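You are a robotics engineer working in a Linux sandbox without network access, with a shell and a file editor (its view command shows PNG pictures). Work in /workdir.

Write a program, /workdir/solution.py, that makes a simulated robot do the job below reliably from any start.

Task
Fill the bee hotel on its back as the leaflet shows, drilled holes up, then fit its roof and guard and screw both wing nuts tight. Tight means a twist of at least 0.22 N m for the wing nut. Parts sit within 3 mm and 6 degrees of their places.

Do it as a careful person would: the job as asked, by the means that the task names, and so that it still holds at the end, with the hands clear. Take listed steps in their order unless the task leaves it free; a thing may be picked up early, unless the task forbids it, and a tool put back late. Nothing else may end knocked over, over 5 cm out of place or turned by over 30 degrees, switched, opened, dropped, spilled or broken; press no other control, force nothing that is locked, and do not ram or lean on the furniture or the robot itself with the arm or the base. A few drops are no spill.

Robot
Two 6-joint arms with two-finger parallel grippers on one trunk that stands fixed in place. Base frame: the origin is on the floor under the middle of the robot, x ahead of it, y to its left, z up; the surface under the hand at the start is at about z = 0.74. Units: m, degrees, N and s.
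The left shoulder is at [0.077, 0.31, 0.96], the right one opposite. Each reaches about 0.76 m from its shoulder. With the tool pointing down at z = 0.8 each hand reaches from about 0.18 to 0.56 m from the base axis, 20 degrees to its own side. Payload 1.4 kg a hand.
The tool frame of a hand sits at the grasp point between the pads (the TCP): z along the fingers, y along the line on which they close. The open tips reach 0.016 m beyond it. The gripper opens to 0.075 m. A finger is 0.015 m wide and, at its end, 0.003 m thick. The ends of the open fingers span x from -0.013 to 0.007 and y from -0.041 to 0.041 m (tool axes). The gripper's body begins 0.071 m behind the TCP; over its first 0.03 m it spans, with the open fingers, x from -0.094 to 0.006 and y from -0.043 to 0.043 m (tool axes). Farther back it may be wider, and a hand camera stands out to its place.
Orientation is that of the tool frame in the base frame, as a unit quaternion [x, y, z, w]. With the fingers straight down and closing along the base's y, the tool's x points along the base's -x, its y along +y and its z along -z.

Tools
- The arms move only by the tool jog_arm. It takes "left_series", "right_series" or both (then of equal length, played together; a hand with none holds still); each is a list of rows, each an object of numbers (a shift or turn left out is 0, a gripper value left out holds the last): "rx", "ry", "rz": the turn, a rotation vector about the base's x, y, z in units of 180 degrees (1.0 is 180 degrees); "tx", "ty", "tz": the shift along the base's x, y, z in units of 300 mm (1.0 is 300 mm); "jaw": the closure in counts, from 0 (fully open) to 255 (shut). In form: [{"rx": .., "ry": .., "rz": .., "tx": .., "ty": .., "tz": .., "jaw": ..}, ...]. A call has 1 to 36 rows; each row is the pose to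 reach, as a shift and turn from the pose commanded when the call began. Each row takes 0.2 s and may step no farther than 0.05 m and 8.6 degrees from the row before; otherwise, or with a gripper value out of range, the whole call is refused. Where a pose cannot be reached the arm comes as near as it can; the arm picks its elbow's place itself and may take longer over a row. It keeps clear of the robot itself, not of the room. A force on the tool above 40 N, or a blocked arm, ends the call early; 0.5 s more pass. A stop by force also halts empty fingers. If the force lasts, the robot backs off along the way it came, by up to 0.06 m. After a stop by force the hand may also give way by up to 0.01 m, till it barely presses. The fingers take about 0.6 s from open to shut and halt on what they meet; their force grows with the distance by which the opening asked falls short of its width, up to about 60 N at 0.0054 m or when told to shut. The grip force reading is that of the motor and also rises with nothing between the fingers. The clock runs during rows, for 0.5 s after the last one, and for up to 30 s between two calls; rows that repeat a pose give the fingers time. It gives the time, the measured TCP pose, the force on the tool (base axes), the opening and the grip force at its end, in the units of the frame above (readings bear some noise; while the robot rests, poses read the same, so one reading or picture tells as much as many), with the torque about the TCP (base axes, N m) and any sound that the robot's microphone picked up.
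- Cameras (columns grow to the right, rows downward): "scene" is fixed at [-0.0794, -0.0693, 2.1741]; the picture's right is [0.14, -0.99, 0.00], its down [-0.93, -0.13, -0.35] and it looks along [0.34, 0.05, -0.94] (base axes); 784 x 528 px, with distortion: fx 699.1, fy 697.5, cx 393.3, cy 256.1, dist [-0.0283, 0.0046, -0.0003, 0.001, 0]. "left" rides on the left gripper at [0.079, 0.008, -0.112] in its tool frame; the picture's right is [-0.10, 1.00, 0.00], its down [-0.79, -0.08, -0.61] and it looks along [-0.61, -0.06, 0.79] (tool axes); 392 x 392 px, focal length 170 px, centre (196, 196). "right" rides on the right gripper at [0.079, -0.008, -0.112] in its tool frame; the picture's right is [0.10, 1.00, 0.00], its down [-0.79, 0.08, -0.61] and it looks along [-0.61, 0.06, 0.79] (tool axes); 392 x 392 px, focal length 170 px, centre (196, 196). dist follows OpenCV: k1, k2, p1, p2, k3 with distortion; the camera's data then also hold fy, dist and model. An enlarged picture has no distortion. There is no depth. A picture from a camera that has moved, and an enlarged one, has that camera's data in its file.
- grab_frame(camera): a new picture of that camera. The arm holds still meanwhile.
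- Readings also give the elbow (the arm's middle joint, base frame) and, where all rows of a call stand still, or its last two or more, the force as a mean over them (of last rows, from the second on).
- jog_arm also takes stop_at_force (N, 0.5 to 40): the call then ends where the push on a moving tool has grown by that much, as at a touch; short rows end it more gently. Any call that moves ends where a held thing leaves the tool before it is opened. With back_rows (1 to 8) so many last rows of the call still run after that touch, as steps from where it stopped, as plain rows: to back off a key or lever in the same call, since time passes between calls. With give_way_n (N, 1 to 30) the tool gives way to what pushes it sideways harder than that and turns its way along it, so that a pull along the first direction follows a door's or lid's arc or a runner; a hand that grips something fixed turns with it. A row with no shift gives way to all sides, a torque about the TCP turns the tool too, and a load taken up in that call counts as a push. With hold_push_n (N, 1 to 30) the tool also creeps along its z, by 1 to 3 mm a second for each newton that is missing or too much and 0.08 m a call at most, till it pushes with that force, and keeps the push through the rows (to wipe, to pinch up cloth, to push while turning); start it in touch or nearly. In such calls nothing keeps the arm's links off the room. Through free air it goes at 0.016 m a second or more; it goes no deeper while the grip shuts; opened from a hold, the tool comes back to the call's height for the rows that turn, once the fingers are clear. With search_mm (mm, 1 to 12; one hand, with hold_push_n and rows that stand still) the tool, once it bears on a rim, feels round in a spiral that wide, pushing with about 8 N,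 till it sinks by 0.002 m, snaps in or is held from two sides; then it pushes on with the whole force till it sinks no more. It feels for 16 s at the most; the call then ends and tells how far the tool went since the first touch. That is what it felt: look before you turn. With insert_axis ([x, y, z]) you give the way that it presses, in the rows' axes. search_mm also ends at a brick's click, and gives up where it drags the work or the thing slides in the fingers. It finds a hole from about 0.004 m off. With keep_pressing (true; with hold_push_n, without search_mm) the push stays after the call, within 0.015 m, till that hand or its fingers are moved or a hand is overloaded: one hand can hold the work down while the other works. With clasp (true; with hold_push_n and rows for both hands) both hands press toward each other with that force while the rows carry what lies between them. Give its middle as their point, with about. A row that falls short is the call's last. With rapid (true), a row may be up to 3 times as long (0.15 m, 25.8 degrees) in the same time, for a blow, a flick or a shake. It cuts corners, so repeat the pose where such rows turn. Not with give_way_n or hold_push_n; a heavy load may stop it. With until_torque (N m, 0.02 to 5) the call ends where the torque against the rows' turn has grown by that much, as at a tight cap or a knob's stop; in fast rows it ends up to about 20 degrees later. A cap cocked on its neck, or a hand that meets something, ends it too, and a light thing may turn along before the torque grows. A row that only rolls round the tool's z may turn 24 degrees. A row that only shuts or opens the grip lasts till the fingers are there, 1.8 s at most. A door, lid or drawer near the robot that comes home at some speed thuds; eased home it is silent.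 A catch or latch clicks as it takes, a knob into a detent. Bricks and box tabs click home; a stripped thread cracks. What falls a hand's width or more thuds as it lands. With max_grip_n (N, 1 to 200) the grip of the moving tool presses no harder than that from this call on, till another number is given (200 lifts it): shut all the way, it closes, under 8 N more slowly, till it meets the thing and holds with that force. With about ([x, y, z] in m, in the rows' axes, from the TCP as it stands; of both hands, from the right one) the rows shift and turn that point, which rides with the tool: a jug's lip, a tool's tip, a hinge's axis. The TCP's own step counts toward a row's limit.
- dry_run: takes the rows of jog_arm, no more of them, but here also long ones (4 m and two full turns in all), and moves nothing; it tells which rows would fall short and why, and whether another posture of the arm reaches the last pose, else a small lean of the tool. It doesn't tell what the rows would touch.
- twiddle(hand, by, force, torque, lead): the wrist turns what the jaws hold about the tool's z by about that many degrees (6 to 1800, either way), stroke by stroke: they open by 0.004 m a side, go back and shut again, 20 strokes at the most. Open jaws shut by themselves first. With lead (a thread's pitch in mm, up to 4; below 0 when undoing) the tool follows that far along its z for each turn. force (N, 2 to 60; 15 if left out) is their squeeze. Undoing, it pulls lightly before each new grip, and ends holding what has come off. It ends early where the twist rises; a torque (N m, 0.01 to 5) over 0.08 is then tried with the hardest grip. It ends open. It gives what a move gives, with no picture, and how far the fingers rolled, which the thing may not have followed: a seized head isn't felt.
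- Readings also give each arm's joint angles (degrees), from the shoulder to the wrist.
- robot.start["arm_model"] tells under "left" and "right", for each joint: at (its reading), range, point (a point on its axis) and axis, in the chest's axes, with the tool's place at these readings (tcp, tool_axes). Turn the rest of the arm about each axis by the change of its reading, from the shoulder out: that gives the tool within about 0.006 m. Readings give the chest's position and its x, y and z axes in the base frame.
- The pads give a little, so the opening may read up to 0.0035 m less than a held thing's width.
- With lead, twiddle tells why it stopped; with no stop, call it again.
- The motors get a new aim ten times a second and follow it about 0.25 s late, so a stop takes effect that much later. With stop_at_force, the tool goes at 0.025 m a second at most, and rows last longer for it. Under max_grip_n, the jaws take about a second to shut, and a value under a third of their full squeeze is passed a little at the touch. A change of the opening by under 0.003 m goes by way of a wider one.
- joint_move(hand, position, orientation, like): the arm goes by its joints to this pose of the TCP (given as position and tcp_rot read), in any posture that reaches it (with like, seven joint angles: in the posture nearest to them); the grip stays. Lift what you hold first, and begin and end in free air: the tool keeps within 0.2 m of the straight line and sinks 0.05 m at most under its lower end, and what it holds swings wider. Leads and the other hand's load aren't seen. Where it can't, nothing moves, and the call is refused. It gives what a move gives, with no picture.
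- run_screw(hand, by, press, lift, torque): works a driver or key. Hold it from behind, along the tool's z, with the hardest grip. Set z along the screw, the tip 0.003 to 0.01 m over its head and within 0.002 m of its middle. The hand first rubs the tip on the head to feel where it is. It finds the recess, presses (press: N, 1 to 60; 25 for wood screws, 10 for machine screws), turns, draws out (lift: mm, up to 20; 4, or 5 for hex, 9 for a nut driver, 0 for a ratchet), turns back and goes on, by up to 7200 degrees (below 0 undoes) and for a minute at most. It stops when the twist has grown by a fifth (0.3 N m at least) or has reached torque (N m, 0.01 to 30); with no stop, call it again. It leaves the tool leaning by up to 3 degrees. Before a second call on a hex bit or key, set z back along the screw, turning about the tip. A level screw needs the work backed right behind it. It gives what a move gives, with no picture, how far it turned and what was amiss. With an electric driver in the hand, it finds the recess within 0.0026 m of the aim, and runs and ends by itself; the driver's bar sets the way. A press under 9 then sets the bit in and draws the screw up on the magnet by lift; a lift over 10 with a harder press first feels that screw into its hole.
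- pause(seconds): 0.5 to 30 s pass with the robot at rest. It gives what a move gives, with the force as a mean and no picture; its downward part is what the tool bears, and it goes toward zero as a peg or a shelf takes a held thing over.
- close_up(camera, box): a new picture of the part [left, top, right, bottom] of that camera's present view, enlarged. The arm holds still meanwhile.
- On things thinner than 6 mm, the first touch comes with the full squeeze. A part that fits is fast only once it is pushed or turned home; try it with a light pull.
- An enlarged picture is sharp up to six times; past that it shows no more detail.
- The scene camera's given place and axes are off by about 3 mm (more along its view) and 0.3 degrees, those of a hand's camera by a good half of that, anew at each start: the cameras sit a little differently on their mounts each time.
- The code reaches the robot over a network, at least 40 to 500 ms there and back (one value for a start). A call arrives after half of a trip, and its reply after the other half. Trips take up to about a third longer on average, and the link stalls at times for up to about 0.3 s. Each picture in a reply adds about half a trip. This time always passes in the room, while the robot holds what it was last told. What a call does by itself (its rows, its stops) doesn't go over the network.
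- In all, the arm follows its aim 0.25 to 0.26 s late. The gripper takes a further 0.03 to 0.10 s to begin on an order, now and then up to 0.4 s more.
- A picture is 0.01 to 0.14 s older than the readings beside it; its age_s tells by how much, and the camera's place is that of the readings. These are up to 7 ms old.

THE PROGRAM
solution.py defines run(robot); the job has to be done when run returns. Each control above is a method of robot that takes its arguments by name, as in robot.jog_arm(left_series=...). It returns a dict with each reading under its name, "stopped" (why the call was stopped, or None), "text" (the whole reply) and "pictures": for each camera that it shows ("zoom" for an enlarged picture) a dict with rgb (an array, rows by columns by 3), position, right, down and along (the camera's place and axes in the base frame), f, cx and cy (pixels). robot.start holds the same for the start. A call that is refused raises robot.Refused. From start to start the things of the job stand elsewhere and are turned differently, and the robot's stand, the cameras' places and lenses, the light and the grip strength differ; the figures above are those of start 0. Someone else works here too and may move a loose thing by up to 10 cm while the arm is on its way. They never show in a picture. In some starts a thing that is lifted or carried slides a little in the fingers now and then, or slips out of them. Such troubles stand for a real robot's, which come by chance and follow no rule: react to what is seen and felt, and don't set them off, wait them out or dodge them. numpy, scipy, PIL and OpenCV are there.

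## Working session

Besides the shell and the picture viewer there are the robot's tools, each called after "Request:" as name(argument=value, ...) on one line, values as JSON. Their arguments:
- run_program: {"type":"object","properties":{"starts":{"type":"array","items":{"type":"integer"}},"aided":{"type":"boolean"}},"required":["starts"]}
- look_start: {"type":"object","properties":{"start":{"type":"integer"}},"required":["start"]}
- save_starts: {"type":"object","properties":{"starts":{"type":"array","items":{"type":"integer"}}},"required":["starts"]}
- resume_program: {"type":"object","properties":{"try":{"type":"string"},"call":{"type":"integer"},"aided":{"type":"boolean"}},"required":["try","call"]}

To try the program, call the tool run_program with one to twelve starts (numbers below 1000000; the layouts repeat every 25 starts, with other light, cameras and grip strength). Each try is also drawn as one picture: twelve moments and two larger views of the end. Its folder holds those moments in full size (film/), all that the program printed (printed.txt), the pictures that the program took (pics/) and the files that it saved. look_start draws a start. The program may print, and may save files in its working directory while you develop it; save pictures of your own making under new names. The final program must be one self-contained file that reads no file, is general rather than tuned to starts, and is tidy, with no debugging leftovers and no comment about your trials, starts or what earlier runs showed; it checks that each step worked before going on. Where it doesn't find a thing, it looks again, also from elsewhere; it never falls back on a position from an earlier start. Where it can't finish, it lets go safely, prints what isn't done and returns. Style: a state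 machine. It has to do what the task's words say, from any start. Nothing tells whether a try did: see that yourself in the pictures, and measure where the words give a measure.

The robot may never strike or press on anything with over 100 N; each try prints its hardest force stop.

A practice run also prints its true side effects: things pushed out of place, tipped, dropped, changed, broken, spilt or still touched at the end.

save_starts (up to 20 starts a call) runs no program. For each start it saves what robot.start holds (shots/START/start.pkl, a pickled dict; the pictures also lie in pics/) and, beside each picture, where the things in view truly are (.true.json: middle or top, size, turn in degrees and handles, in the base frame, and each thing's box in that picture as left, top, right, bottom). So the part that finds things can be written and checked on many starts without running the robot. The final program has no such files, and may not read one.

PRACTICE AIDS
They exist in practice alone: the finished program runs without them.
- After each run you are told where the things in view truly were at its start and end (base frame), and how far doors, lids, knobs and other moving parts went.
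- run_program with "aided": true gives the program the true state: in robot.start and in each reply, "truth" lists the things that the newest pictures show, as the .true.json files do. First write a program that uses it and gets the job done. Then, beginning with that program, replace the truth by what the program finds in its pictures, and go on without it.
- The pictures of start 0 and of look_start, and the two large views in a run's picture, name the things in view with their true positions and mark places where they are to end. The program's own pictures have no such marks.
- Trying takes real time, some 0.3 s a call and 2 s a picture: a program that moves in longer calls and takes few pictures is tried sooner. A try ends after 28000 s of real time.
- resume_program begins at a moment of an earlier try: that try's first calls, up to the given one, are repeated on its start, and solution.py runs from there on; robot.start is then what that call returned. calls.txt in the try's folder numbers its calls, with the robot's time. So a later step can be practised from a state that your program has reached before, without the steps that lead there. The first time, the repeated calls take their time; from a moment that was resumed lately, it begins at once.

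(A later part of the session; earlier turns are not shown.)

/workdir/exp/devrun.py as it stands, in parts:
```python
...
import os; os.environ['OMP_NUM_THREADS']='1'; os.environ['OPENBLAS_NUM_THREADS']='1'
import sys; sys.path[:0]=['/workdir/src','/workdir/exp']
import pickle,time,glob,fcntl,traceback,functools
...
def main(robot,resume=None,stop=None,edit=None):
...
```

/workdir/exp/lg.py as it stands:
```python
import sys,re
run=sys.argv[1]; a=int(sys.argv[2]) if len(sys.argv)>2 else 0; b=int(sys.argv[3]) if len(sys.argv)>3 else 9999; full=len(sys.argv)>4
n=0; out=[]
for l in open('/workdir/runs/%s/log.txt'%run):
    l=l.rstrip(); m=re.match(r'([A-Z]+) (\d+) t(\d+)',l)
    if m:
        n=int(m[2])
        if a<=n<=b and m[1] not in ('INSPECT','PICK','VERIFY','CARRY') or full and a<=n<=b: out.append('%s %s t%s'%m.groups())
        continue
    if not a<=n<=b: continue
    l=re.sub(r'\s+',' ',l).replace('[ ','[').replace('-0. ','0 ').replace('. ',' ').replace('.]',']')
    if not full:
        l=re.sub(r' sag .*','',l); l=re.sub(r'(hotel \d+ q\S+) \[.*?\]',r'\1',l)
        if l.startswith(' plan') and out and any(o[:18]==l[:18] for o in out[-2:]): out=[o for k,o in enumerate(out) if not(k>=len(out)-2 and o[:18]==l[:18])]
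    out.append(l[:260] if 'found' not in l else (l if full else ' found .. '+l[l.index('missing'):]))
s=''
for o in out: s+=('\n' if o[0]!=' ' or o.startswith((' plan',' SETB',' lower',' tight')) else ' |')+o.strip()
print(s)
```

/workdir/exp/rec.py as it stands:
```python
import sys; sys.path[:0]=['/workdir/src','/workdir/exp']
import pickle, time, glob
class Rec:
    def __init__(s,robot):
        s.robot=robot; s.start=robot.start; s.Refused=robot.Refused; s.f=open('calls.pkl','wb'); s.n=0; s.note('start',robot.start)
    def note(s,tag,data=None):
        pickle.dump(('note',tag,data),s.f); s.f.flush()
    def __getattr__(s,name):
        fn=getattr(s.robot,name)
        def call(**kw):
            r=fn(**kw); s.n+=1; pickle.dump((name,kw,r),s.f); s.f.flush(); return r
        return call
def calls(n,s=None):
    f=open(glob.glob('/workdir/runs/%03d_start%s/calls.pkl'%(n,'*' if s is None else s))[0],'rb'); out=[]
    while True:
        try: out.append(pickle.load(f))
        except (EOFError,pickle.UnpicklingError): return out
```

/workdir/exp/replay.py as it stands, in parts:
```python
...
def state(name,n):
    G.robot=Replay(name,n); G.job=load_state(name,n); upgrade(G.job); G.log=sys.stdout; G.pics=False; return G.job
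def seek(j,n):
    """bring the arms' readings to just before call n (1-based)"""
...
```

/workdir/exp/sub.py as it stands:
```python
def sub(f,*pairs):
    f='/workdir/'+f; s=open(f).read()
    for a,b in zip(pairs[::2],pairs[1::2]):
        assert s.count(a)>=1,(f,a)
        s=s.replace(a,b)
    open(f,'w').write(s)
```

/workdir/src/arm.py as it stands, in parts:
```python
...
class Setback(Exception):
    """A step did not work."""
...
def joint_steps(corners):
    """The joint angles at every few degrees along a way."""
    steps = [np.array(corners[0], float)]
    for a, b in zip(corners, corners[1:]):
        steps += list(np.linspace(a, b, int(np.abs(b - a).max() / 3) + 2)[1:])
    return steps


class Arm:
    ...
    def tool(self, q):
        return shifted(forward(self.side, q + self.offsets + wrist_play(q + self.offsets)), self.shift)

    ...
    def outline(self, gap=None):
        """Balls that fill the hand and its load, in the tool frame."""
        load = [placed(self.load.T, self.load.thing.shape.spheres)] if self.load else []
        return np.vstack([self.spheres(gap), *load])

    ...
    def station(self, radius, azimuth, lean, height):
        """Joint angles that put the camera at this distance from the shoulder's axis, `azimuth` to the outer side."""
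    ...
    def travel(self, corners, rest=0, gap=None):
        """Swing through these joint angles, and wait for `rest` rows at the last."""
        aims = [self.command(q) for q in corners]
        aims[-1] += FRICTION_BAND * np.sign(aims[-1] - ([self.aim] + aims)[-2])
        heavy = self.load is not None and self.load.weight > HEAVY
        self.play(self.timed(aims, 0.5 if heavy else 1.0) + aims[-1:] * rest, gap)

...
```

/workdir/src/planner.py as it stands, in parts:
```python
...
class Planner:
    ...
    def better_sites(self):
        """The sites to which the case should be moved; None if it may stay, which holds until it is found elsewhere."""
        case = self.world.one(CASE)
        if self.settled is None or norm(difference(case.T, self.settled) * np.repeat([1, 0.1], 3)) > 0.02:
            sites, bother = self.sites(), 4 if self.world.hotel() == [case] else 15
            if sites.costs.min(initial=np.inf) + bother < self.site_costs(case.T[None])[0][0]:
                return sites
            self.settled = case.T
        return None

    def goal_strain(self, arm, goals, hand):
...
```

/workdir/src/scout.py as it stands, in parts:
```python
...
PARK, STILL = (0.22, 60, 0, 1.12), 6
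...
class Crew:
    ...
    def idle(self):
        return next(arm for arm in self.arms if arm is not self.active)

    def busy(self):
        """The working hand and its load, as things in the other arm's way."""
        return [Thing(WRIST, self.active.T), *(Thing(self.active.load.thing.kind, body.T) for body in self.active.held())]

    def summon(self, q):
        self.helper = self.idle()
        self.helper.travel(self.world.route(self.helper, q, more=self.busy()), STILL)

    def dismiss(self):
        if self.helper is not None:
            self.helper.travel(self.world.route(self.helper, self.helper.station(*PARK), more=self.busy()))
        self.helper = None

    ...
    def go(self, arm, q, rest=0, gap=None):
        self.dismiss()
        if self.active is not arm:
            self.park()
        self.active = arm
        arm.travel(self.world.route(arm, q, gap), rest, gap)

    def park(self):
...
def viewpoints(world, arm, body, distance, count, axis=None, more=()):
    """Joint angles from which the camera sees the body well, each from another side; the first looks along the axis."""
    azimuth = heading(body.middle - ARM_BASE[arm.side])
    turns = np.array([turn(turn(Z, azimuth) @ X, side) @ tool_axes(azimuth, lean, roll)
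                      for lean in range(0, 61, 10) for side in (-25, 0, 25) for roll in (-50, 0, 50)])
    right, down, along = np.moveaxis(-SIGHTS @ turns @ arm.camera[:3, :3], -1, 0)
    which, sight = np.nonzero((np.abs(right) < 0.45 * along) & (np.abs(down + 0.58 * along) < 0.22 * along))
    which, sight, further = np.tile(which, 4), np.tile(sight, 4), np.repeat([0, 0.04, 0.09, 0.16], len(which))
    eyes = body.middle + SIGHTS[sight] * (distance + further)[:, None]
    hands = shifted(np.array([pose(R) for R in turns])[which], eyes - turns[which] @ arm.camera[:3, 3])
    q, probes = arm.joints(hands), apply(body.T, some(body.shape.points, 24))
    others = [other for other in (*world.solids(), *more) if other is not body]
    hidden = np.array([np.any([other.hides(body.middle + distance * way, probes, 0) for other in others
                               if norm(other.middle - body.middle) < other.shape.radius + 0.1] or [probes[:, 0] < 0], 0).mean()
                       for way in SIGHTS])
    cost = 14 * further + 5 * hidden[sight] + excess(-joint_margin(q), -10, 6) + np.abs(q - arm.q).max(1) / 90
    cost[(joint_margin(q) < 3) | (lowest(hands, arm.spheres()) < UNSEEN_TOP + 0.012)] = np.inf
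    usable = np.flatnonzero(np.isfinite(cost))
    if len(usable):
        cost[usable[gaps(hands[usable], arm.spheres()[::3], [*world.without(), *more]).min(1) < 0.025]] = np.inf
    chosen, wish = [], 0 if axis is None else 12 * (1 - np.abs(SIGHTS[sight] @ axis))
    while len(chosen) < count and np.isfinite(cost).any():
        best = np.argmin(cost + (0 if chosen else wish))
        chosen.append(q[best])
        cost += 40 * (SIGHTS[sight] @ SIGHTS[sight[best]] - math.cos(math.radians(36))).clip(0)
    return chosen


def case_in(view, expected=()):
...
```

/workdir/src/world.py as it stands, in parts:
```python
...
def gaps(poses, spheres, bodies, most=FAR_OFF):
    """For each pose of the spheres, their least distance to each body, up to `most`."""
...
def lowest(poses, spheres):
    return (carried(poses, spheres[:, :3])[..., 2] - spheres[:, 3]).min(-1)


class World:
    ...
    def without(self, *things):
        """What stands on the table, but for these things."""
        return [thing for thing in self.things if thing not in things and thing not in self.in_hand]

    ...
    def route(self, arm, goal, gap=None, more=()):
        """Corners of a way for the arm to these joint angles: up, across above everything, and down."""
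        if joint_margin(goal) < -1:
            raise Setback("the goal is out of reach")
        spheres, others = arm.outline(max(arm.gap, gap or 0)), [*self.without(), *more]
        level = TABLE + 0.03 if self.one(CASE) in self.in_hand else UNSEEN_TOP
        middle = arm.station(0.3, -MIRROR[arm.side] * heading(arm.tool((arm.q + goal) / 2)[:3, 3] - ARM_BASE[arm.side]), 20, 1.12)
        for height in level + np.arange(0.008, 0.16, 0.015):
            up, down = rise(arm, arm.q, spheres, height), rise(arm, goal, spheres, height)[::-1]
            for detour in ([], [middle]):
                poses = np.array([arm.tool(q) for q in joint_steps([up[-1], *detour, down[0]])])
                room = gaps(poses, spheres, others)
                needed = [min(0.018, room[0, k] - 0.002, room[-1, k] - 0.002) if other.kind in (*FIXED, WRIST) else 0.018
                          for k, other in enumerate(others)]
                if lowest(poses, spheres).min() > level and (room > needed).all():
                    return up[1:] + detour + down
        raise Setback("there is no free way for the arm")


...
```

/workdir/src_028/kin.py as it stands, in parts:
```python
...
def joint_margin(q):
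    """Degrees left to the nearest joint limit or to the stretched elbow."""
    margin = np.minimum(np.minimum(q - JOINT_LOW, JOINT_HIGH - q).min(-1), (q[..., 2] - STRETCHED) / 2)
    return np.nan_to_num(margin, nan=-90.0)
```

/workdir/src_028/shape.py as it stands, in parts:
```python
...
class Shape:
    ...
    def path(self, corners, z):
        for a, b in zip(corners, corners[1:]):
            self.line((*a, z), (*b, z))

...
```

```bash
cd /workdir; cat src/fit.py src/cam.py src/find.py; cat exp/replay.py; ls runs/029_start78/st runs/029_start78/ov
```

```text
from cam import *

EDGE_SHARING = 4


def spread(across, up, tilt, spin, axes=np.eye(3), pivot=np.zeros(3)):
    """How well a pose is known beforehand, as an information matrix.

    The figures are metres and degrees along the given axes, and hold for the point at `pivot` from its origin."""
    sigma = np.concatenate([np.broadcast_to(across, 2), [up], np.radians([*np.broadcast_to(tilt, 2), spin])])
    frame = np.kron(np.eye(2), axes)
    frame[3:, :3] = np.cross(pivot, axes.T).T
    return frame @ np.diag(sigma ** -2.0) @ frame.T


class Fit(Body):
    """A shape laid on its edges in pictures: `quality` is the share of them that were met, `seen` the share in view."""

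    def __init__(self, shape, T, quality=0.0, seen=0.0, information=None):
        super().__init__(shape, T)
        self.quality, self.seen, self.information = quality, seen, information


def visible_edges(view, body, others):
    """The body's edge points and directions that the picture can show, and their share of all that face the eye."""
    eye = body.local(view.eye)
    points, tangents = body.shape.edges(eye)
    facing = body.shape.entry(eye, points, -0.0003) >= 1
    sight = (points - eye) / np.linalg.norm(points - eye, axis=1)[:, None]
    facing &= np.abs((sight * tangents).sum(1)) < 0.97
    points, tangents = points[facing], tangents[facing]
    world = apply(body.T, points)
    shown = view.shows(world, others)
    return points[shown], tangents[shown], float(shown.mean())


def edge_peaks(view, uv, normals, reach):
    """Along each normal: the offsets of the sharp edges within reach, and how much each one counts."""
    steps = np.arange(-reach - 3, reach + 3.01, 0.5, dtype=np.float32)
    along = np.stack([normals[:, 1], -normals[:, 0]], 1)
    grid = (uv[:, None] + normals[:, None] * steps[None, :, None]).astype(np.float32)
    slopes = []
    for k in (-1.3, 1.3):
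        line = cv2.remap(view.tone, grid + (k * along[:, None]).astype(np.float32), None, cv2.INTER_LINEAR,
                         borderMode=cv2.BORDER_REPLICATE)
        slopes.append(line[:, 2:] - line[:, :-2])
    slope = np.sqrt(np.maximum((slopes[0] * slopes[1]).sum(2), 0))
    before, here, after = slope[:, 3:-5], slope[:, 4:-4], slope[:, 5:-3]
    sharp = np.maximum(here - 0.6 * np.minimum(slope[:, :-8], slope[:, 8:]), 0) * ((here >= after) & (here > before))
    offsets = steps[5:-5] + 0.25 * np.clip((before - after) / np.minimum(before - 2 * here + after, -1e-9), -1, 1)
    best = np.argsort(-sharp, axis=1)[:, :4]
    sharp = np.take_along_axis(sharp, best, 1)
    return np.take_along_axis(offsets, best, 1), sharp ** 2 / (sharp ** 2 + 0.014 ** 2) * (1 + np.minimum(sharp, 0.1) * 3)


def fit_edges(views, shape, guess, prior, reach, others=(), start=None, slack=0.0):
    """Move the shape from its guessed pose, by up to about `reach` metres, onto the edges in the pictures.

    `slack` is the distance, or for each picture one, by which it may be off to the side."""
    T, asides = guess if start is None else start, np.zeros(2 * len(views))
    belief = np.eye(6 + len(asides))
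    belief[:6, :6] = prior
    for stage in (1.0, 0.5, 0.0):
        rows, offsets, weights, widths, seen = [], [], [], [], 0.0
        for k, (view, loose) in enumerate(zip(views, np.broadcast_to(slack, len(views)))):
            points, tangents, share = visible_edges(view, Body(shape, T), others)
            seen = max(seen, share)
            if len(points) < 4:
                continue
            world = apply(T, points)
            uv, normals, pull = view.across(world, tangents @ T[:3, :3].T)
            scale = np.median(np.linalg.norm(pull, axis=1))
            finest = math.hypot(0.75, 0.25 * loose * scale)
            pixels = float(np.clip(stage * reach * scale, 3 * finest, 24))
            found = edge_peaks(view, uv + loose * scale * asides[2 * k:2 * k + 2], normals, round(pixels))
            own = np.zeros((len(uv), len(asides)))
            own[:, 2 * k:2 * k + 2] = loose * scale * normals
            rows.append(np.hstack([pull, np.cross(world - T[:3, 3], pull), own]))
            offsets.append(found[0])
            weights.append(found[1])
            widths.append(np.tile([pixels, finest], (len(uv), 1)))
        if not rows:
            return Fit(shape, T)
        rows, offsets, weights, widths = (np.concatenate(a) for a in (rows, offsets, weights, widths))
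        step, back = np.zeros(len(belief)), np.append(difference(guess, T), -asides)
        for narrow in (0.6, 0.45, 0.3, 0.22, 0.15):
            sigma = np.maximum(widths[:, 0] * narrow, widths[:, 1])
            votes = weights * np.exp(-0.5 * ((offsets - (rows @ step)[:, None]) / sigma[:, None]) ** 2)
            total = votes.sum(1)
            trust = total / (total + 0.25) / sigma ** 2 / EDGE_SHARING
            information = rows.T @ (rows * trust[:, None])
            target = (votes * offsets).sum(1) / (total + 1e-9)
            step = np.linalg.solve(information + belief, rows.T @ (trust * target) + belief @ back)
        T, asides = nudged(T, step[:6]), asides + step[6:]
    return Fit(shape, T, float(np.minimum(votes.max(1), 1).mean()), seen, information[:6, :6])


def sweep(view, body, others, reach):
    """The body's pose after the level shift, within reach, that lays its edges best on the picture's."""
    points, tangents, _ = visible_edges(view, body, others)
    if len(points) < 8:
        return body.T
    world = apply(body.T, points)
    uv, normals, pull = view.across(world, tangents @ body.T[:3, :3].T)
    step = max(reach / 12, 1.2 / np.median(np.linalg.norm(pull, axis=1)))
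    steps = np.arange(-int(reach / step), int(reach / step) + 1) * step
    shifts = np.array([(x, y, 0) for x in steps for y in steps])
    grid = view.project(world + shifts[:, None]).astype(np.float32)
    soft = cv2.GaussianBlur(view.tone, (0, 0), 0.5 * step * np.median(np.linalg.norm(pull, axis=1)))
    dx, dy = (cv2.remap(cv2.Sobel(soft, cv2.CV_32F, *order, scale=0.25), grid, None, cv2.INTER_LINEAR)
              for order in ((1, 0), (0, 1)))
    across = ((dx * normals[:, :1] + dy * normals[:, 1:]) ** 2).sum(2)
    total = (dx * dx + dy * dy).sum(2)
    score = ((2 * across - total) / (total + 0.03 ** 2)).mean(1) - 0.03 * (shifts ** 2).sum(1) / reach ** 2
    return shifted(body.T, shifts[np.argmax(score)])
from kinds import *


class View:
    """A hand camera's picture. T has the columns right, down, along and the eye; `hand` hides part of it."""

    def __init__(self, data, T, hand, wood=None):
        self.rgb = np.ascontiguousarray(data["rgb"], np.uint8)
        self.T = T
        self.f = float(data["f"])
        self.centre = vec(data["cx"], data["cy"]) - 0.5
        self.size = vec(self.rgb.shape[1], self.rgb.shape[0])
        self.hand = hand
        self.wood = self.table_colour() if wood is None else wood

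    @property
    def eye(self):
        return self.T[:3, 3]

    @property
    @functools.lru_cache(8)
    def tone(self):
        """The picture on a scale where the table top is a neutral grey, whatever the light and the camera."""
        scale = np.sqrt(np.arange(256)[:, None, None] * 0.5 / self.wood + 0.02).astype(np.float32)
        return cv2.GaussianBlur(cv2.LUT(self.rgb, scale), (0, 0), 0.7)

    def table_colour(self):
        x, y = np.meshgrid(np.arange(0.3, 0.65, 0.005), np.arange(-0.4, 0.4, 0.005))
        points = np.stack([x.ravel(), y.ravel(), np.full(x.size, TABLE)], 1)
        u, v = self.project(points[self.shows(points)]).astype(int).T
        return np.median(self.rgb[v, u], axis=0) + 1.0

    def clear(self):
        """1 where the hand leaves the picture free."""
        u, v = np.meshgrid(*((np.arange(64) + 0.5) * n / 64 - 0.5 for n in self.size))
        far = self.eye + 0.3 * self.rays(np.stack([u.ravel(), v.ravel()], 1))
        return (~self.hand.hides(self.eye, far, 0.003)).reshape(64, 64).astype(np.float32)

    def free(self, others):
        """1 where neither the hand nor the other bodies are in the picture."""
        free = cv2.resize(self.clear, self.rgb.shape[1::-1])
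        for body in others:
            corners = body.corners + 0.003 * np.sign(body.corners - body.middle)
            corners = corners[self.depth(corners) > 0.03]
            if len(corners):
                cv2.fillConvexPoly(free, cv2.convexHull(self.project(corners).astype(np.int32)), 0.0)
        return free

    def depth(self, points):
        return (points - self.eye) @ self.T[:3, 2]

    def project(self, points):
        local = (points - self.eye) @ self.T[:3, :3]
        return self.f * local[..., :2] / np.maximum(local[..., 2:], 1e-4) + self.centre

    def rays(self, uv):
        flat = (np.asarray(uv, float) - self.centre) / self.f
        return flat @ self.T[:3, :2].T + self.T[:3, 2]

    def on_level(self, uv, z):
        d = self.rays(uv)
        return self.eye + d * ((z - self.eye[2]) / d[..., 2])[..., None]

    def across(self, points, tangents):
        """Pixels of edge points, the edges' normals there, and pixels along these per metre of a point's shift."""
        uv = self.project(points)
        along = self.project(points + 1e-4 * tangents) - uv
        normals = np.stack([-along[:, 1], along[:, 0]], 1) / (np.linalg.norm(along, axis=1)[:, None] + 1e-12)
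        local = np.column_stack([self.f * normals, -(normals * (uv - self.centre)).sum(1)])
        return uv, normals, local @ self.T[:3, :3].T / self.depth(points)[:, None]

    def shows(self, points, others=()):
        """Which points lie in the picture, hidden neither by the hand nor by the other bodies."""
        uv = self.project(points)
        shown = (self.depth(points) > 0.02) & (uv > 3).all(1) & (uv < self.size - 4).all(1)
        if shown.any():
            shown &= ~self.hand.hides(self.eye, points, 0.0015)
            sight = unit(points.mean(0) - self.eye)
            for body in others:
                aside = norm(cross(body.middle - self.eye, sight))
                if aside < body.shape.radius + np.ptp(points, axis=0).max():
                    shown &= ~body.hides(self.eye, points, 0.0003)
        return shown


def camera_pose(data):
    return pose(orthonormal(np.array([data["right"], data["down"], data["along"]], float).T), data["position"])
from plan import *

FIELD = (vec(0.17, -0.74), vec(0.87, 0.74))
LEVEL_STEP = TRAY - TABLE
VIEW_SLACK = 0.0015


class Thing(Body):
    """One of the things on the table, where it was last seen. A fitted part has its seat in the case's frame."""

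    def __init__(self, kind, T, quality=1.0):
        super().__init__(kind.shape, T)
        self.kind, self.quality, self.seat = kind, quality, None

    @property
    def support(self):
        """The height at which a piece of the hotel rests."""
        return TABLE if self.seat is None else TABLE + self.seat[2, 3]


@functools.lru_cache(None)
def outline(kind, posture):
    """What shows from above at a posture's level, from the middle: its sides (points and directions) and its faces."""
    R, _, level = kind.postures[posture]
    T = kind.resting(R, 0, 0, 0)
    eye = apply(inv(T), 50 * Z)
    points, tangents = kind.shape.edges(eye)
    keep = (kind.shape.entry(eye, points, -0.0003) >= 1) & (np.abs(tangents @ R[2]) < 0.5)
    points, tangents = apply(T, points[keep]), tangents[keep] @ R.T
    keep = np.abs(points[:, 2] - level) < 0.0095
    points, angles = points[keep], np.degrees(np.arctan2(tangents[keep, 1], tangents[keep, 0]))
    lengthwise = np.abs(wrap(angles, 180)) < 45
    sides = [lengthwise, ~lengthwise]
    if kind.shape.radius < 0.05:
        sides = [side & (way * points[:, 1 - k] > 0) for k, side in enumerate(sides) for way in (-1, 1)]
    steps = np.linspace(-kind.shape.radius, kind.shape.radius, 45)
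    grid = np.stack([*(a.ravel() for a in np.meshgrid(steps, steps)), np.full(len(steps) ** 2, max(level - 0.004, 0.001))], 1)
    grid = grid[(Body(kind.shape, T).distance(grid) < 0) & (np.linalg.norm(grid[:, None] - points, axis=2).min(1) < 0.02)]
    return [(some(points[side], 80), some(angles[side], 80)) for side in sides if side.any()], some(grid, 40)


def best_views(views, body, others, count):
    """The sharpest pictures of a body, each from a place of its own."""
    probes = apply(body.T, some(body.shape.points, 20))
    ranked = []
    for view in views:
        sight = body.middle - view.eye
        uv = view.project(probes)
        inside = ((uv > 0) & (uv < view.size)).all(1).mean()
        if inside > 0.2:
            ranked.append((inside ** 3 * math.sqrt(view.f) * -sight[2] / norm(sight) ** 3, view))
    ranked = sorted(ranked, key=lambda entry: -entry[0])[:4 * count]
    ranked = sorted(((worth * view.shows(probes, others).mean() ** 2, view) for worth, view in ranked), key=lambda entry: -entry[0])
    chosen = []
    for worth, view in ranked:
        if worth > 0.2 / count * ranked[0][0] and all(norm(view.eye - other.eye) > 0.02 for other in chosen):
            chosen.append(view)
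    return chosen[:count]


def overlap(a, b, depth=0.003):
    """Whether two bodies take the same room."""
    if norm(a.middle - b.middle) > a.shape.radius + b.shape.radius:
        return False
    return any(other.distance(np.vstack([apply(one.T, one.shape.points), one.middle])).min() < -depth
               for one, other in ((a, b), (b, a)))


def has_room(thing, others):
    return not any(overlap(thing, other) for other in others if other.kind not in GROUND)


def tint_seen(views, thing, others):
    """How far the thing's surface shows the tint of its kind; glints count little."""
    shares = []
    for view in views:
        points = apply(thing.T, visible_edges(view, thing, others)[0])
        if len(points) > 4:
            u, v = np.clip(view.project(thing.middle + 0.75 * (points - thing.middle)), 0, view.size - 1).astype(int).T
            weights = np.where(view.tone[v, u].min(1) > 0.76, 0.3, 1.0)
            shares.append(np.average(tint_share(view.tone[v, u], thing.kind.tint), weights=weights))
    return (np.mean(shares) + max(shares)) / 2 if shares else 0.0


class Finder:
    """Finds things in a set of pictures: outlines laid on plans suggest places, edge fits confirm them."""

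    def __init__(self, views, low=FIELD[0], high=FIELD[1], cell=0.0015):
        self.views, self.low, self.high, self.cell, self.plans = views, low, high, cell, {}

    def plan(self, z):
        step = round((z - TABLE - 0.002) / LEVEL_STEP)
        if step not in self.plans:
            self.plans[step] = Plan(self.views, TABLE + 0.002 + step * LEVEL_STEP, self.low, self.high, self.cell)
        return self.plans[step]

    def open_ground(self, plan, kind, support, known):
        """1 where the thing's middle may be when it rests at this height, else 0."""
        ground = np.ones(plan.x.shape, np.float32)
        inside = -ground
        for case in (thing for thing in known if thing.kind is CASE and support > TRAY):
            plan.blank(ground, case)
            return 1 - ground
        for thing in known:
            if thing.kind not in (BENCH, BOARD):
                plan.blank(ground, thing)
                continue
            x, y = (np.float32(a * plan.x[:, :1] + c) + np.float32(b * plan.y[:1]) for a, b, _, c in inv(thing.T)[:2])
            inside = np.maximum(inside, np.minimum(TRAY_HALF[0] - np.abs(x), TRAY_HALF[1] - np.abs(y)))
            if thing.kind is BENCH:
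                front, left = {LEAFLET: (0.2, 0.1), BOARD: (TABLE_FRONT + 0.17, -0.45)}.get(kind, (TABLE_FRONT, TABLE_LEFT))
                ground[(x < front - 0.005) | (y > left - 0.02) | (y < TABLE_RIGHT + 0.02)] = 0
        return ground * (inside > -0.6 * kind.shape.radius if support == TRAY else inside < 0.3 * kind.shape.radius)

    def suggestions(self, kind, known, count, supports=(TABLE, TRAY)):
        """For each posture the poses at which the outline is met best, on all its sides."""
        found = []
        for posture, (R, yaws, level) in enumerate(kind.postures):
            sides, faces = outline(kind, posture)
            here = []
            for support in supports if kind.shape.radius < 0.15 else (TABLE,):
                plan = self.plan(support + level)
                along = functools.lru_cache(None)(plan.along)
                tint = None if kind.tint is None else plan.tinted(kind.tint)
                best, which = np.full(plan.x.shape, -1, np.float32), np.zeros(plan.x.shape, np.float32)
                for yaw in yaws:
                    spin = turn(Z, yaw).T
                    scores = [plan.mean_over([along(round((a + yaw) / 12) * 12 % 180) for a in angles], points @ spin)
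                              for points, angles in sides]
                    score = (sum(scores) / len(scores) + functools.reduce(np.minimum, scores)) / 2
                    if tint is not None:
                        score += 0.5 * plan.mean_over([tint] * len(faces), faces @ spin)
                    which[score > best] = yaw
                    best = np.maximum(best, score)
                best *= self.open_ground(plan, kind, support, known)
                here += [(score, kind.resting(turn(Z, which[at]) @ R, *plan.place(at)[:2], support))
                         for score, at in peaks(best, max(0.008, 0.07 * kind.shape.radius) / self.cell, count) if score > 0]
            found += sorted(here, key=lambda entry: -entry[0])[:count]
        return found

    def confirm(self, kind, T, known, thorough=False):
        """The thing as the sharpest pictures show it near this pose: flat on what is under it, or else tilted.

        Being thorough means trying a nut at every turn, and a block or log leaning every way."""
        guess = Body(kind.shape, T)
        solid = [thing for thing in known if thing.kind not in (BENCH, BOARD)]
        fixed = kind in (BENCH, BOARD, LEAFLET)
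        views = best_views(self.views, guess, solid, 8 if fixed else 4)
        if not views:
            return Thing(kind, T, 0.0)
        reach = min(0.008, 0.2 * kind.shape.radius)
        top = vec(*guess.middle[:2], guess.corners[:, 2].max())

        def fitted(start, up, tilt):
            prior = spread(0.008, up, tilt, 8, pivot=top - T[:3, 3])
            fit = fit_edges(views, kind.shape, start, prior, reach, solid, slack=VIEW_SLACK)
            return fit_edges(views, kind.shape, start, prior, reach, solid, fit.T, VIEW_SLACK) if fit.quality > 0.4 else fit

        spins = range(0, 180 if T[2, 2] > 0.9 else 360, 20) if thorough and kind is NUT else [0]
        best = max((fitted(turned(T, turn(Z, spin), top), 0.0007, 0.3) for spin in spins), key=lambda fit: fit.quality)
        if not fixed and best.quality > 0.3 and len(views) > 1:
            tilts = [turn(turn(Z, way) @ X, 13) for way in range(0, 360, 60) if thorough and kind in DRILLED]
            tilted = max((fitted(turned(best.T, R, top), 0.004, 6) for R in [np.eye(3)] + tilts), key=lambda fit: fit.quality)
            if tilted.quality > best.quality + 0.06:
                best = tilted
        thing = Thing(kind, best.T, best.quality * min(1.0, best.seen / 0.5) - 0.12 * (len(views) == 1))
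        if kind.tint is not None and kind.shape.radius < 0.05:
            thing.quality += 0.6 * (min(tint_seen(views, thing, solid), 0.8) - 0.7)
        return thing

    def sole(self, kind, known, count=5):
        """The best match for a large thing of which there is just one."""
        found = [(score, self.confirm(kind, T, known)) for score, T in self.suggestions(kind, known, count)]
        return max(found, key=lambda entry: entry[0] + entry[1].quality, default=(0, None))[1]

    def again(self, thing, known, hotel=()):
        """The best match for a thing that was seen near here before. A piece of the hotel takes the others along."""
        def confirmed(T, thorough):
            riders = [Thing(part.kind, T @ inv(thing.T) @ part.T) for part in hotel if part is not thing]
            return self.confirm(thing.kind, T, known + riders, thorough)

        found = [confirmed(thing.T, False)]
        if found[0].quality < 0.72:
            for _, T in self.suggestions(thing.kind, known, 3, (thing.support,) if hotel else (TABLE, TRAY)):
                reversed_ = hotel and T[:3, 0] @ thing.T[:3, 0] < 0
                found.append(confirmed(T @ pose(turn(Z, 180)) if reversed_ else T, True))
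        return max(found, key=lambda match: match.quality)

    def small(self, wanted, known, supports=(TABLE, TRAY)):
        """Up to the wanted number of each kind. Clear matches come first and then hide the doubtful ones."""
        found = []
        for least, more in ((0.74, 3), (0.64, 6), (0.54, 10))[:3 if TABLE in supports else 2]:
            candidates = []
            for kind, count in wanted.items():
                missing = count - sum(thing.kind is kind for thing in found)
                tried = []
                suggested = self.suggestions(kind, known + found, 2 * missing + more, supports) if missing else ()
                for _, T in sorted(suggested, key=lambda entry: -entry[0]):
                    guess = Body(kind.shape, T)
                    if not any(norm((guess.middle - other.middle)[:2]) < 0.005 and T[2, 2] == other.T[2, 2]
                               and abs(T[2, 3] - other.T[2, 3]) < 0.012 for other in tried):
                        tried.append(guess)
                        candidates.append(self.confirm(kind, T, known + found, more > 3 and len(tried) <= missing + 3))
            for thing in sorted(candidates, key=lambda thing: -thing.quality):
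                if (thing.quality > least and sum(other.kind is thing.kind for other in found) < wanted[thing.kind]
                        and has_room(thing, known + found)):
                    found.append(thing)
        return found

    def specks(self, known):
        """Places on the table where something shows besides the known things, the plainest first."""
        plan = Plan(self.views, TRAY + 0.002, self.low, self.high, self.cell, [thing for thing in known if thing.kind not in GROUND])
        ground = np.maximum(*(self.open_ground(plan, NUT, support, known) for support in (TABLE, TRAY)))
        return [plan.place(at) + 0.007 * Z for score, at in peaks(plan.detail() * ground, 0.04 / self.cell, 40) if score > 0.35]
from devrun import *
import devrun
from ana import sheet
np.set_printoptions(precision=1,suppress=True,linewidth=200)
class Replay:
    class Refused(Exception): pass
    def __init__(s,name,n):
        f=open('/workdir/runs/%s/calls.pkl'%name,'rb'); s.C=[]
        while True:
            try: s.C.append(pickle.load(f))
            except Exception: break
        s.start=s.C[0][2]; s.C=[c for c in s.C if c[0]!='note']; s.base=min(int(x[:4]) for x in os.listdir('/workdir/runs/%s/st'%name)); s.n=n
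    def __getattr__(s,name):
        def call(**kw):
            c=s.C[s.n-s.base]; s.n+=1
            assert c[0]==name,(name,c[0],s.n); return c[2]
        return call
def state(name,n):
    G.robot=Replay(name,n); G.job=load_state(name,n); upgrade(G.job); G.log=sys.stdout; G.pics=False; return G.job
def seek(j,n):
    """bring the arms' readings to just before call n (1-based)"""
    R=G.robot
    for k in range(R.n,n-1):
        c=R.C[k-R.base]
        if 'left_position' in c[2]:
            for a in j.crew.arms:
                if c[0]!='jog_arm' or a.side+'_series' in c[1]: lg,G.log=G.log,None; a.read(c[2]); G.log=lg
    R.n=n-1
runs/029_start78/ov:
0168_glance.jpg
0174_hotel.jpg
0176_load.jpg
0178_hotel.jpg
0179_load.jpg
0181_hotel.jpg
0182_load.jpg
0192_hotel.jpg
0193_part.jpg
0197_again0.jpg
0197_again1.jpg
0200_glance.jpg
0205_hotel.jpg
0209_load.jpg
0209_side.jpg
0211_hotel.jpg
0212_load.jpg
0214_hotel.jpg
0215_load.jpg
0224_hotel.jpg
0225_part.jpg
0229_again0.jpg
0229_again1.jpg
0232_glance.jpg
0237_hotel.jpg
0239_load.jpg
0241_hotel.jpg
0242_load.jpg
0251_hotel.jpg
0252_part.jpg
0256_again0.jpg
0256_again1.jpg
0259_glance.jpg
0264_hotel.jpg
0268_load.jpg
0268_side.jpg
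0270_hotel.jpg
0271_load.jpg
0273_hotel.jpg
0274_load.jpg
0283_hotel.jpg
0284_part.jpg

runs/029_start78/st:
0165.pkl
0172.pkl
0190.pkl
0193.pkl
0197.pkl
0203.pkl
0222.pkl
0225.pkl
0229.pkl
0235.pkl
0249.pkl
0252.pkl
0256.pkl
0262.pkl
0281.pkl
0284.pkl
```

```bash
cd /workdir; cat exp/ov.py; python exp/ov.py 029_start78 330 3 209_side 209_load 205_hotel 268_side 268_load 264_hotel
```

```text
import sys,glob,cv2,numpy as np
run=sys.argv[1]; size=int(sys.argv[2]); cols=int(sys.argv[3]); ims=[]
for a in sys.argv[4:]:
    r=run
    if ':' in a: r,a=a.split(':')
    n,_,tag=a.partition('_')
    for f in sorted(glob.glob('/workdir/runs/%s/ov/%04d_%s*.jpg'%(r,int(n),tag))):
        im=cv2.imread(f); k=size/max(im.shape[:2]); im=cv2.resize(im,None,fx=k,fy=k,interpolation=cv2.INTER_AREA); cv2.putText(im,f.split('/')[-1][:-4],(3,14),0,.5,(0,255,255),1); ims.append(im)
h=max(i.shape[0] for i in ims); w=max(i.shape[1] for i in ims); W=np.zeros((h*((len(ims)+cols-1)//cols),w*min(cols,len(ims)),3),np.uint8)
for k,i in enumerate(ims): W[k//cols*h:k//cols*h+i.shape[0],k%cols*w:k%cols*w+i.shape[1]]=i
cv2.imwrite('/workdir/v/a.png',W)
```

View /workdir/v/a.png

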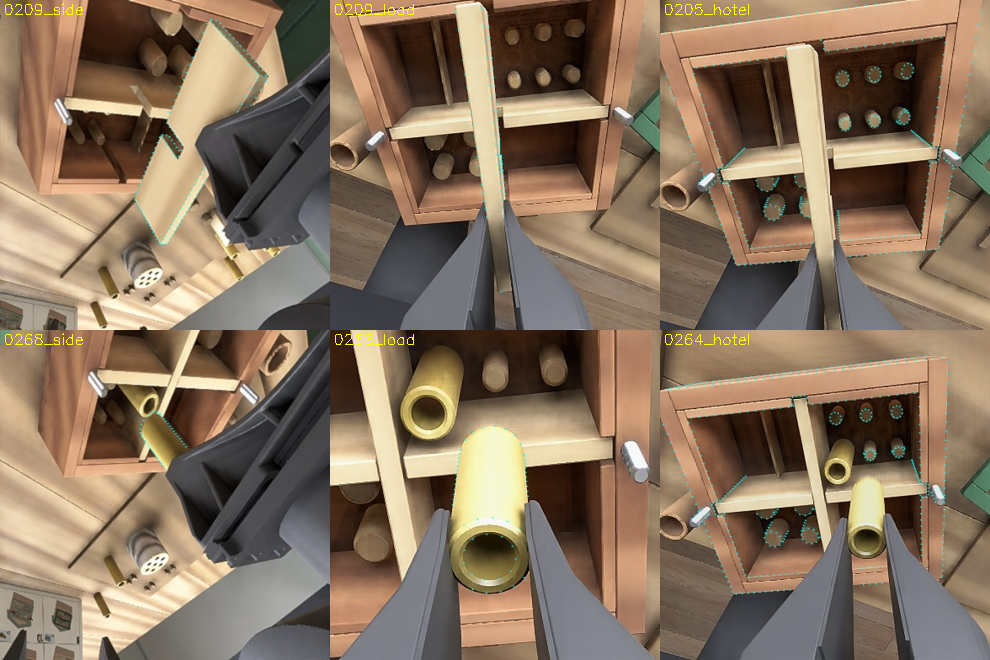

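```bash
cd /workdir; cat > exp/t50.py <<'E'
from replay import *
for n,c in ((172,175),(235,238),(203,206)):
    j=state('029_start78',n); seek(j,c); crew=j.crew; arm=crew.active; h=crew.idle(); busy=crew.busy(); w=j.world
    print('active',arm.side,arm.T[:3,3]*1000,arm.q,'helper q',h.q)
    for q in viewpoints(w,h,busy[-1],0.25,3,arm.T[:3,1],busy):
        sp=h.outline(); others=[*w.without(),*busy]
        print(' goal',q,h.tool(q)[:3,3]*1000,'low %.3f'%lowest(h.tool(q),sp),'room',{o.kind.name:round(g*1000) for o,g in zip(others,gaps(h.tool(q)[None],sp,others)[0]) if g<0.029})
        poses=np.array([h.tool(x) for x in joint_steps([h.q,q])]); room=gaps(poses,sp,others)
        print('   straight low %.3f'%lowest(poses,sp).min(),{o.kind.name:round(g*1000) for o,g in zip(others,room.min(0)) if g<0.029})
        try: r=w.route(h,q,more=busy); print('   ok',len(r))
        except Setback as e: print('   ',e)
E
cd exp; python t50.py
```

```text
active left [382.3  22.2 920. ] [ 42.   49.   48.5  84.3  88.8 -16.3] helper q [-60.9  13.8  81.7  81.3  89.2  -3.6]
 goal [ 77.8   6.6 105.3  49.7 124.9 -28.3] [251.  -20.1 982.7] low 0.957 room {}
   straight low 0.957 {'wrist': -45}
    there is no free way for the arm
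 goal [ 10.2  30.3  50.8  78.9  53.6 -22.6] [ 461.5 -146.5 1060.2] low 1.037 room {}
   straight low 0.994 {}
   ok 1
 goal [ 78.7  30.2  52.4  79.8 125.1  22.8] [ 234.7   77.5 1054.2] low 1.031 room {}
   straight low 0.994 {'wrist': -86}
    there is no free way for the arm
active left [416.3  -2.1 907.2] [34.3 46.1 56.6 78.5 88.6 95.8] helper q [-61.   13.1  83.   80.5  88.8  -3.2]
 goal [ 75.2  37.8  72.9  62.1 120.4 -21.9] [273.7  64.3 924.5] low 0.900 room {}
   straight low 0.900 {'wrist': -70, 'bamboo cane': 27}
    there is no free way for the arm
 goal [ 12.7  33.5  58.3  64.8  55.3 -16.3] [ 491.5 -121.5 1009.6] low 0.987 room {}
   straight low 0.983 {}
   ok 1
 goal [ 64.9   6.  106.3  36.  101.2 -29.9] [282.1  12.  958.7] low 0.936 room {'wrist': 27}
   straight low 0.936 {'wrist': -47}
    there is no free way for the arm
active left [372.8  -9.7 897.7] [ 49.5  37.5  73.2  70.6  88.2 -98.9] helper q [-60.7  14.   81.5  81.   89.   -3. ]
 goal [ 14.5  26.9  68.7  61.3  55.1 -17. ] [ 461.8 -114.7 1008. ] low 0.985 room {}
   straight low 0.980 {}
   ok 1
 goal [ 79.2  37.   74.7  62.2 120.5 -20.1] [245.7  70.  923. ] low 0.898 room {'wrist': 24}
   straight low 0.898 {'wrist': -80, 'short divider': 10}
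    there is no free way for the arm
 goal [  5.2  -3.  118.8  22.6  46.2  38. ] [ 395.6 -137.2 1007.6] low 0.981 room {}
   straight low 0.963 {}
   ok 1
```

```bash
cd /workdir; cat exp/sub.py; cat > /tmp/e.py <<'E'
import sys; sys.path[:0]=['/workdir/exp']
from sub import sub
sub('src/world.py',
'''        """Corners of a way for the arm to these joint angles: up, across above everything, and down."""
        if joint_margin(goal) < -1:
            raise Setback("the goal is out of reach")
''','''        """Corners of a way for the arm to these joint angles: up, across above everything, and down. None if there is none."""
        if joint_margin(goal) < -1:
            return None
''',
'''        raise Setback("there is no free way for the arm")
''','''        return None
''')
sub('src/scout.py',
'''    def summon(self, q):
        self.helper = self.idle()
        self.helper.travel(self.world.route(self.helper, q, more=self.busy()), STILL)
''','''    def send(self, arm, q, rest=0, gap=None):
        way = self.world.route(arm, q, gap, self.busy() if arm is self.helper else ())
        if way is None:
            raise Setback("there is no free way for the arm")
        arm.travel(way, rest, gap)

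    def summon(self, q):
        self.helper = self.idle()
        self.send(self.helper, q, STILL)
''',
'''            self.helper.travel(self.world.route(self.helper, self.helper.station(*PARK), more=self.busy()))
''','''            self.send(self.helper, self.helper.station(*PARK))
''',
'''        arm.travel(self.world.route(arm, q, gap), rest, gap)
''','''        self.send(arm, q, rest, gap)
''',
'''        best = np.argmin(cost + (0 if chosen else wish))
        chosen.append(q[best])
        cost += 40''','''        best = np.argmin(cost + (0 if chosen else wish))
        if more and world.route(arm, q[best], more=more) is None:
            cost[sight == sight[best]] = np.inf
            continue
        chosen.append(q[best])
        cost += 40''')
E
python /tmp/e.py; cd exp; sed -i 's/try: r=w.route(h,q,more=busy); print(.   ok.,len(r))/print("  ",w.route(h,q,more=busy) is not None, abs(unit(h.tool(q)[:3,3]+h.tool(q)[:3,:3]@h.camera[:3,3]-busy[-1].middle)@arm.T[:3,1]))/; /except Setback/d; s/0.25,3/0.25,1/' t50.py; time python t50.py; cd ..; python exp/lg.py 028_start52 600 900 | cut -c1-420 | head -30; ls runs/028_start52/st | tail -30 | tr '\n' ' '
```

```text
def sub(f,*pairs):
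    f='/workdir/'+f; s=open(f).read()
    for a,b in zip(pairs[::2],pairs[1::2]):
        assert s.count(a)>=1,(f,a)
        s=s.replace(a,b)
    open(f,'w').write(s)
active left [382.3  22.2 920. ] [ 42.   49.   48.5  84.3  88.8 -16.3] helper q [-60.9  13.8  81.7  81.3  89.2  -3.6]
 goal [  0.2  -7.4 110.1  40.2  43.   31.6] [ 376.5 -163.4 1059.8] low 1.033 room {'wrist': 27}
   straight low 0.987 {'wrist': 27}
   True 0.6667173504851022
active left [416.3  -2.1 907.2] [34.3 46.1 56.6 78.5 88.6 95.8] helper q [-61.   13.1  83.   80.5  88.8  -3.2]
 goal [ 12.7  33.5  58.3  64.8  55.3 -16.3] [ 491.5 -121.5 1009.6] low 0.987 room {}
   straight low 0.983 {}
   True 0.38332420813953155
active left [372.8  -9.7 897.7] [ 49.5  37.5  73.2  70.6  88.2 -98.9] helper q [-60.7  14.   81.5  81.   89.   -3. ]
 goal [ 14.5  26.9  68.7  61.3  55.1 -17. ] [ 461.8 -114.7 1008. ] low 0.985 room {}
   straight low 0.980 {}
   True 0.6633444507016336
 |hotel 606 q0.95 |part 607 q0.98 [-0.1 0.3 0.8 -0.3 0.5 -0.2]
CHOOSE 607 t1082 |again 611 q0.91 2 [-1.6 0.9 1.4 0.9 -0.7 -0.8]
plan l birch log (0.565 0.234 0.778) yaw -1 tilt 1 r0.51 lean 4 skew 0 gap 72 -> place lean 5 cost 2.4 0.4s |glance 614 q0.87 [1.2 -1.9 0.3 -1.3 0.5 -0.2] |grasp 617 [-0.6 -0.7 1.2 0.4 0 0 ] gap 48.4 of 50.0 |hotel 619 q0.86 load q0.85 [0.2 -1.2 -0.3 0 -0.2 0 ] foot [2.3 0.5 93.4] |hotel 622 q0.87 load q0.87 [0.2 -1.1 -0.3 -0.1 -0.2 0 ] foot [0 0.4 71.5]
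lower 626 goal 19 ok (0.0 0.3 53) (0.0 -0.1 31) (-0.2 -0.4 15) |hotel 631 q0.88 |part 632 q0.99 [1 0.7 1.1 0.1 0 0 ]
CHOOSE 632 t1126 |again 637 q0.87 2 [-1 0.4 -0.1 -0.2 -0.1 -0.1]
plan r roof (0.534 -0.433 0.783) yaw 165 tilt 8 r0.49 lean 13 skew 0 gap 31 -> place lean 20 cost 3.5 0.0s |glance 640 q0.87 [1.4 0.7 1.1 0 0 0.1] |grasp 644 [1.8 -2.1 3.5 -0.1 -0.5 -0.2] gap 9.3 of 9.2 |hotel 646 q0.85 load q0.81 [0.3 1.2 -0.8 0.2 0.2 -0.2] foot [0.5 -2 99.1] |hotel 649 q0.84 load q0.80 [0.1 1.3 -0.6 0.2 0.1 -0.2] foot [-1.5 -0.4 79.6] |hotel 652 q0.84 load q0.79 [0.2 1.3 -0.7 0.2 0.2 -0.2] foot [-1
lower 665 goal 0 STUCK (-0.4 -0.5 65) (-1.1 -0.2 64) w(3.7 1.4 59) (0.8 2.3 61) (0.8 2.3 52) (-0.5 1.1 51) w(2.0 2.5 52) (0.5 1.4 51) w(1.3 2.4 52) (0.0 1.4 51) (0.1 1.8 79)
SETBACK 665 Setback the roof did not go in
RECOVER 665 t1205 |hotel 668 q0.86 load q0.81 [1.9 2.4 -1.9 -0.6 1.1 -0.1] foot [0.3 -1.3 101.3] |hotel 671 q0.86 load q0.82 [1.8 2.3 -1.8 -0.6 1.1 -0.1] foot [-0.4 0.8 80.3] |hotel 674 q0.83 load q0.83 [1.9 2.3 -1.8 -0.6 1.1 -0.1] foot [-0.9 0.8 81 ]
lower 686 goal -0 STUCK (0.4 1.0 60) (0.6 0.7 52) (-0.7 0.8 51) w(0.9 1.2 51) (-4.5 2.7 49) w(0.4 3.0 51) (-3.4 4.1 49) w(1.1 5.1 50) (-1.5 4.1 49) (-0.3 2.8 79)
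SETBACK 686 Setback the roof did not go in
RECOVER 686 t1257 |hotel 689 q0.84 load q0.82 [12.1 2.2 -7.7 -0.5 9 -0.1] SLID foot [13 -7 96.5] |hotel 692 q0.88 load q0.81 [0 -0.1 -0.1 0.1 0 0 ] foot [0.3 -1.7 91.6] |hotel 695 q0.90 load q0.83 [0 -0.2 0 0.1 0 0 ] foot [-1.2 -0.4 80.5] |hotel 698 q0.90 load q0.81 [-0.1 -0.2 0.1 0.2 -0.1 -0.1] foot [-0.6 -0.7 78.2]
lower 712 goal 0 STUCK (-0.8 -0.1 64) (-1.7 0.4 63) w(0.3 -1.1 64) (-1.4 -0.1 64) (-2.1 0.2 63) w(5.9 0.4 54) (1.8 0.4 58) (0.5 1.6 52) (-7.4 4.9 50) w(0.4 4.2 51) (-5.5 6.6 49) (-1.0 5.6 80)
SETBACK 712 Setback the roof did not go in
RECOVER 712 t1313
SETBACK 713 Setback there is no place for the roof
RECOVER 713 t1315
SETBACK 714 Setback there is no place for the roof
RECOVER 714 t1316
SETBACK 715 Setback there is no place for the roof
RECOVER 715 t1317
SETBACK 716 Setback there is no place for the roof
RECOVER 716 t1318
SETBACK 717 Setback there is no place for the roof
RECOVER 717 t1319
SETBACK 718 Setback there is no place for the roof
RECOVER 718 t1320
SETBACK 719 Setback there is no place for the roof
RECOVER 719 t1320
SETBACK 720 Setback there is no place for the roof
0562.pkl 0569.pkl 0572.pkl 0579.pkl 0583.pkl 0589.pkl 0604.pkl 0607.pkl 0611.pkl 0617.pkl 0629.pkl 0632.pkl 0637.pkl 0644.pkl 0665.pkl 0666.pkl 0686.pkl 0687.pkl 0690.pkl 0712.pkl 0713.pkl 0714.pkl 0715.pkl 0716.pkl 0717.pkl 0718.pkl 0719.pkl 0720.pkl 0721.pkl 0722.pkl 
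real	0m1.536s
user	0m1.334s
sys	0m0.081s
```

```bash
cd /workdir; cat > solution.py <<'E'
import sys; sys.path[:0]=['/workdir/exp']
from devrun import *
def run(robot): main(robot, resume=('028_start52',632), stop=lambda j:len(j.places)<=2 or j.tries['setbacks']>2)
E
```

```text
(no output)
```

Request:
resume_program(try="028_start52", call=632)

```text
start 52: the program ran to its end; ended at 1239 s after 63 calls; force stops 0; side effects: none; picture: runs/030_start52/film.png
truly, at the start (base frame, m): hotel case middle [0.477, 0.046, 0.787], turned -104.0 degrees; long divider middle [0.605, 0.39, 0.777], turned -90.0 degrees; short divider middle [0.55, 0.39, 0.777], turned -90.0 degrees; bamboo cane middle [0.477, 0.578, 0.769], turned 101.0 degrees; bamboo cane middle [0.579, 0.458, 0.777], turned -5.0 degrees; bamboo cane middle [0.282, 0.34, 0.769], turned -152.0 degrees; bamboo cane middle [0.329, 0.131, 0.769], turned 19.0 degrees; bamboo cane middle [0.301, 0.252, 0.769], turned 119.0 degrees; bamboo cane middle [0.514, 0.399, 0.777], turned -91.0 degrees; nesting tube middle [0.361, 0.532, 0.751], turned 180.0 degrees; nesting tube middle [0.342, 0.066, 0.769], turned -178.0 degrees; nesting tube middle [0.48, 0.529, 0.751], turned 173.0 degrees; nesting tube middle [0.339, 0.301, 0.777], turned 128.0 degrees; drilled block middle [0.569, 0.586, 0.769], turned 55.0 degrees; drilled block middle [0.667, 0.322, 0.769], turned 139.0 degrees; birch log middle [0.565, 0.231, 0.777], turned -25.0 degrees
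truly, at the end (base frame, m): hotel case middle [0.409, 0.056, 0.787], turned -120.0 degrees; long divider middle [0.406, 0.058, 0.781], turned -120.0 degrees; short divider middle [0.406, 0.058, 0.781], turned -30.0 degrees; bamboo cane middle [0.374, 0.094, 0.781], turned -62.0 degrees; bamboo cane middle [0.395, 0.13, 0.781], turned 24.0 degrees; bamboo cane middle [0.408, 0.099, 0.781], turned 180.0 degrees; bamboo cane middle [0.384, 0.112, 0.781], turned 20.0 degrees; bamboo cane middle [0.397, 0.081, 0.781], turned 101.0 degrees; bamboo cane middle [0.418, 0.116, 0.781], turned -142.0 degrees; nesting tube middle [0.395, 0.004, 0.781], turned -142.0 degrees; nesting tube middle [0.434, 0.018, 0.781], turned 169.0 degrees; nesting tube middle [0.41, 0.031, 0.781], turned 79.0 degrees; nesting tube middle [0.417, -0.009, 0.781], turned 114.0 degrees; drilled block middle [0.368, 0.057, 0.781], turned -120.0 degrees; drilled block middle [0.352, 0.028, 0.781], turned 60.0 degrees; birch log middle [0.451, 0.074, 0.781], turned 6.0 degrees
stopped
```

```bash
cd /workdir; python exp/lg.py 030_start52; ls runs/030_start52/ov | tr '\n' ' '
```

```text
CHOOSE 632 t1126 |again 637 q0.87 2 [-1 0.5 0 -0.2 -0.1 -0.1]
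plan r roof (0.534 -0.433 0.783) yaw 165 tilt 8 r0.49 lean 13 skew 0 gap 31 -> place lean 20 cost 3.3 0.0s |glance 641 q0.86 [1.5 1.1 1.1 0.2 0.2 0.3] |grasp 645 [0.2 -1.8 2.1 -0.1 -0.1 -0.2] gap 9.3 of 9.2 |side q0.87 [0.8 -0.2 0.1 -0.2 0 -0.1] across 0.87 |hotel 647 q0.85 both q0.82 [0.2 1.7 -0.1 -0.1 -0.4 -0.2] SLID foot [-4.1 -1.4 99.3] |hotel 653 q0.83 load q0.84 [0.2 -0.1 -0.4 0.1 0.1 0 ] foot [-0.9 0.1 78.5] |hotel 656 q0.86 load q0.84 [0.3 -0.1 -0.5 0 0.2 0.1] foot [1 -1.4 73.7]
lower 662 goal 0 ok (-1.2 0.3 60) (-1.1 0.4 45) (-1.0 0.4 24) (-0.8 0.7 2) (-1.0 0.7 -1) |hotel 667 q0.85 |part 668 q0.86 [0 -0.1 -1.7 -0.3 0.4 0 ]
CHOOSE 668 t1194 |again 672 q0.92 2 [-0.5 0.5 0 -0.2 0.1 0 ]
plan r guard (0.423 -0.163 0.765) yaw 8 tilt 4 r0.39 lean 11 skew 0 gap 33 -> place lean 10 cost 1.2 0.0s |glance 675 q0.82 [-0.8 1.4 0.4 0 0.4 -0.1] |grasp 678 [-0.3 -0.3 0.6 0 0.1 0.2] gap 11.4 of 11.2 |side q0.87 [0.1 -1.5 -2.9 0.1 -0.2 -0.2] across 0.67 |hotel 680 q0.82 both q0.83 [0.5 1.5 -0.2 0.3 0.2 -0.2] foot [3.3 -2.7 51.2] |hotel 686 q0.73 load q0.88 [0 -0.1 0 -0.2 -0.1 0 ] foot [-0.1 0 31.3]
lower 689 goal -0 ok (-0.0 0.1 16) (0.3 0.2 1) |hotel 694 q0.85 |part 695 q0.86 [0 0 0 0.1 0 0 ]
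CHOOSE 695 t1239
END 695 t1239
0637_again0.jpg 0637_again1.jpg 0641_glance.jpg 0647_hotel.jpg 0651_load.jpg 0651_side.jpg 0653_hotel.jpg 0654_load.jpg 0656_hotel.jpg 0657_load.jpg 0667_hotel.jpg 0668_part.jpg 0672_again0.jpg 0672_again1.jpg 0675_glance.jpg 0680_hotel.jpg 0684_load.jpg 0684_side.jpg 0686_hotel.jpg 0687_load.jpg 0694_hotel.jpg 0695_part.jpg 
```

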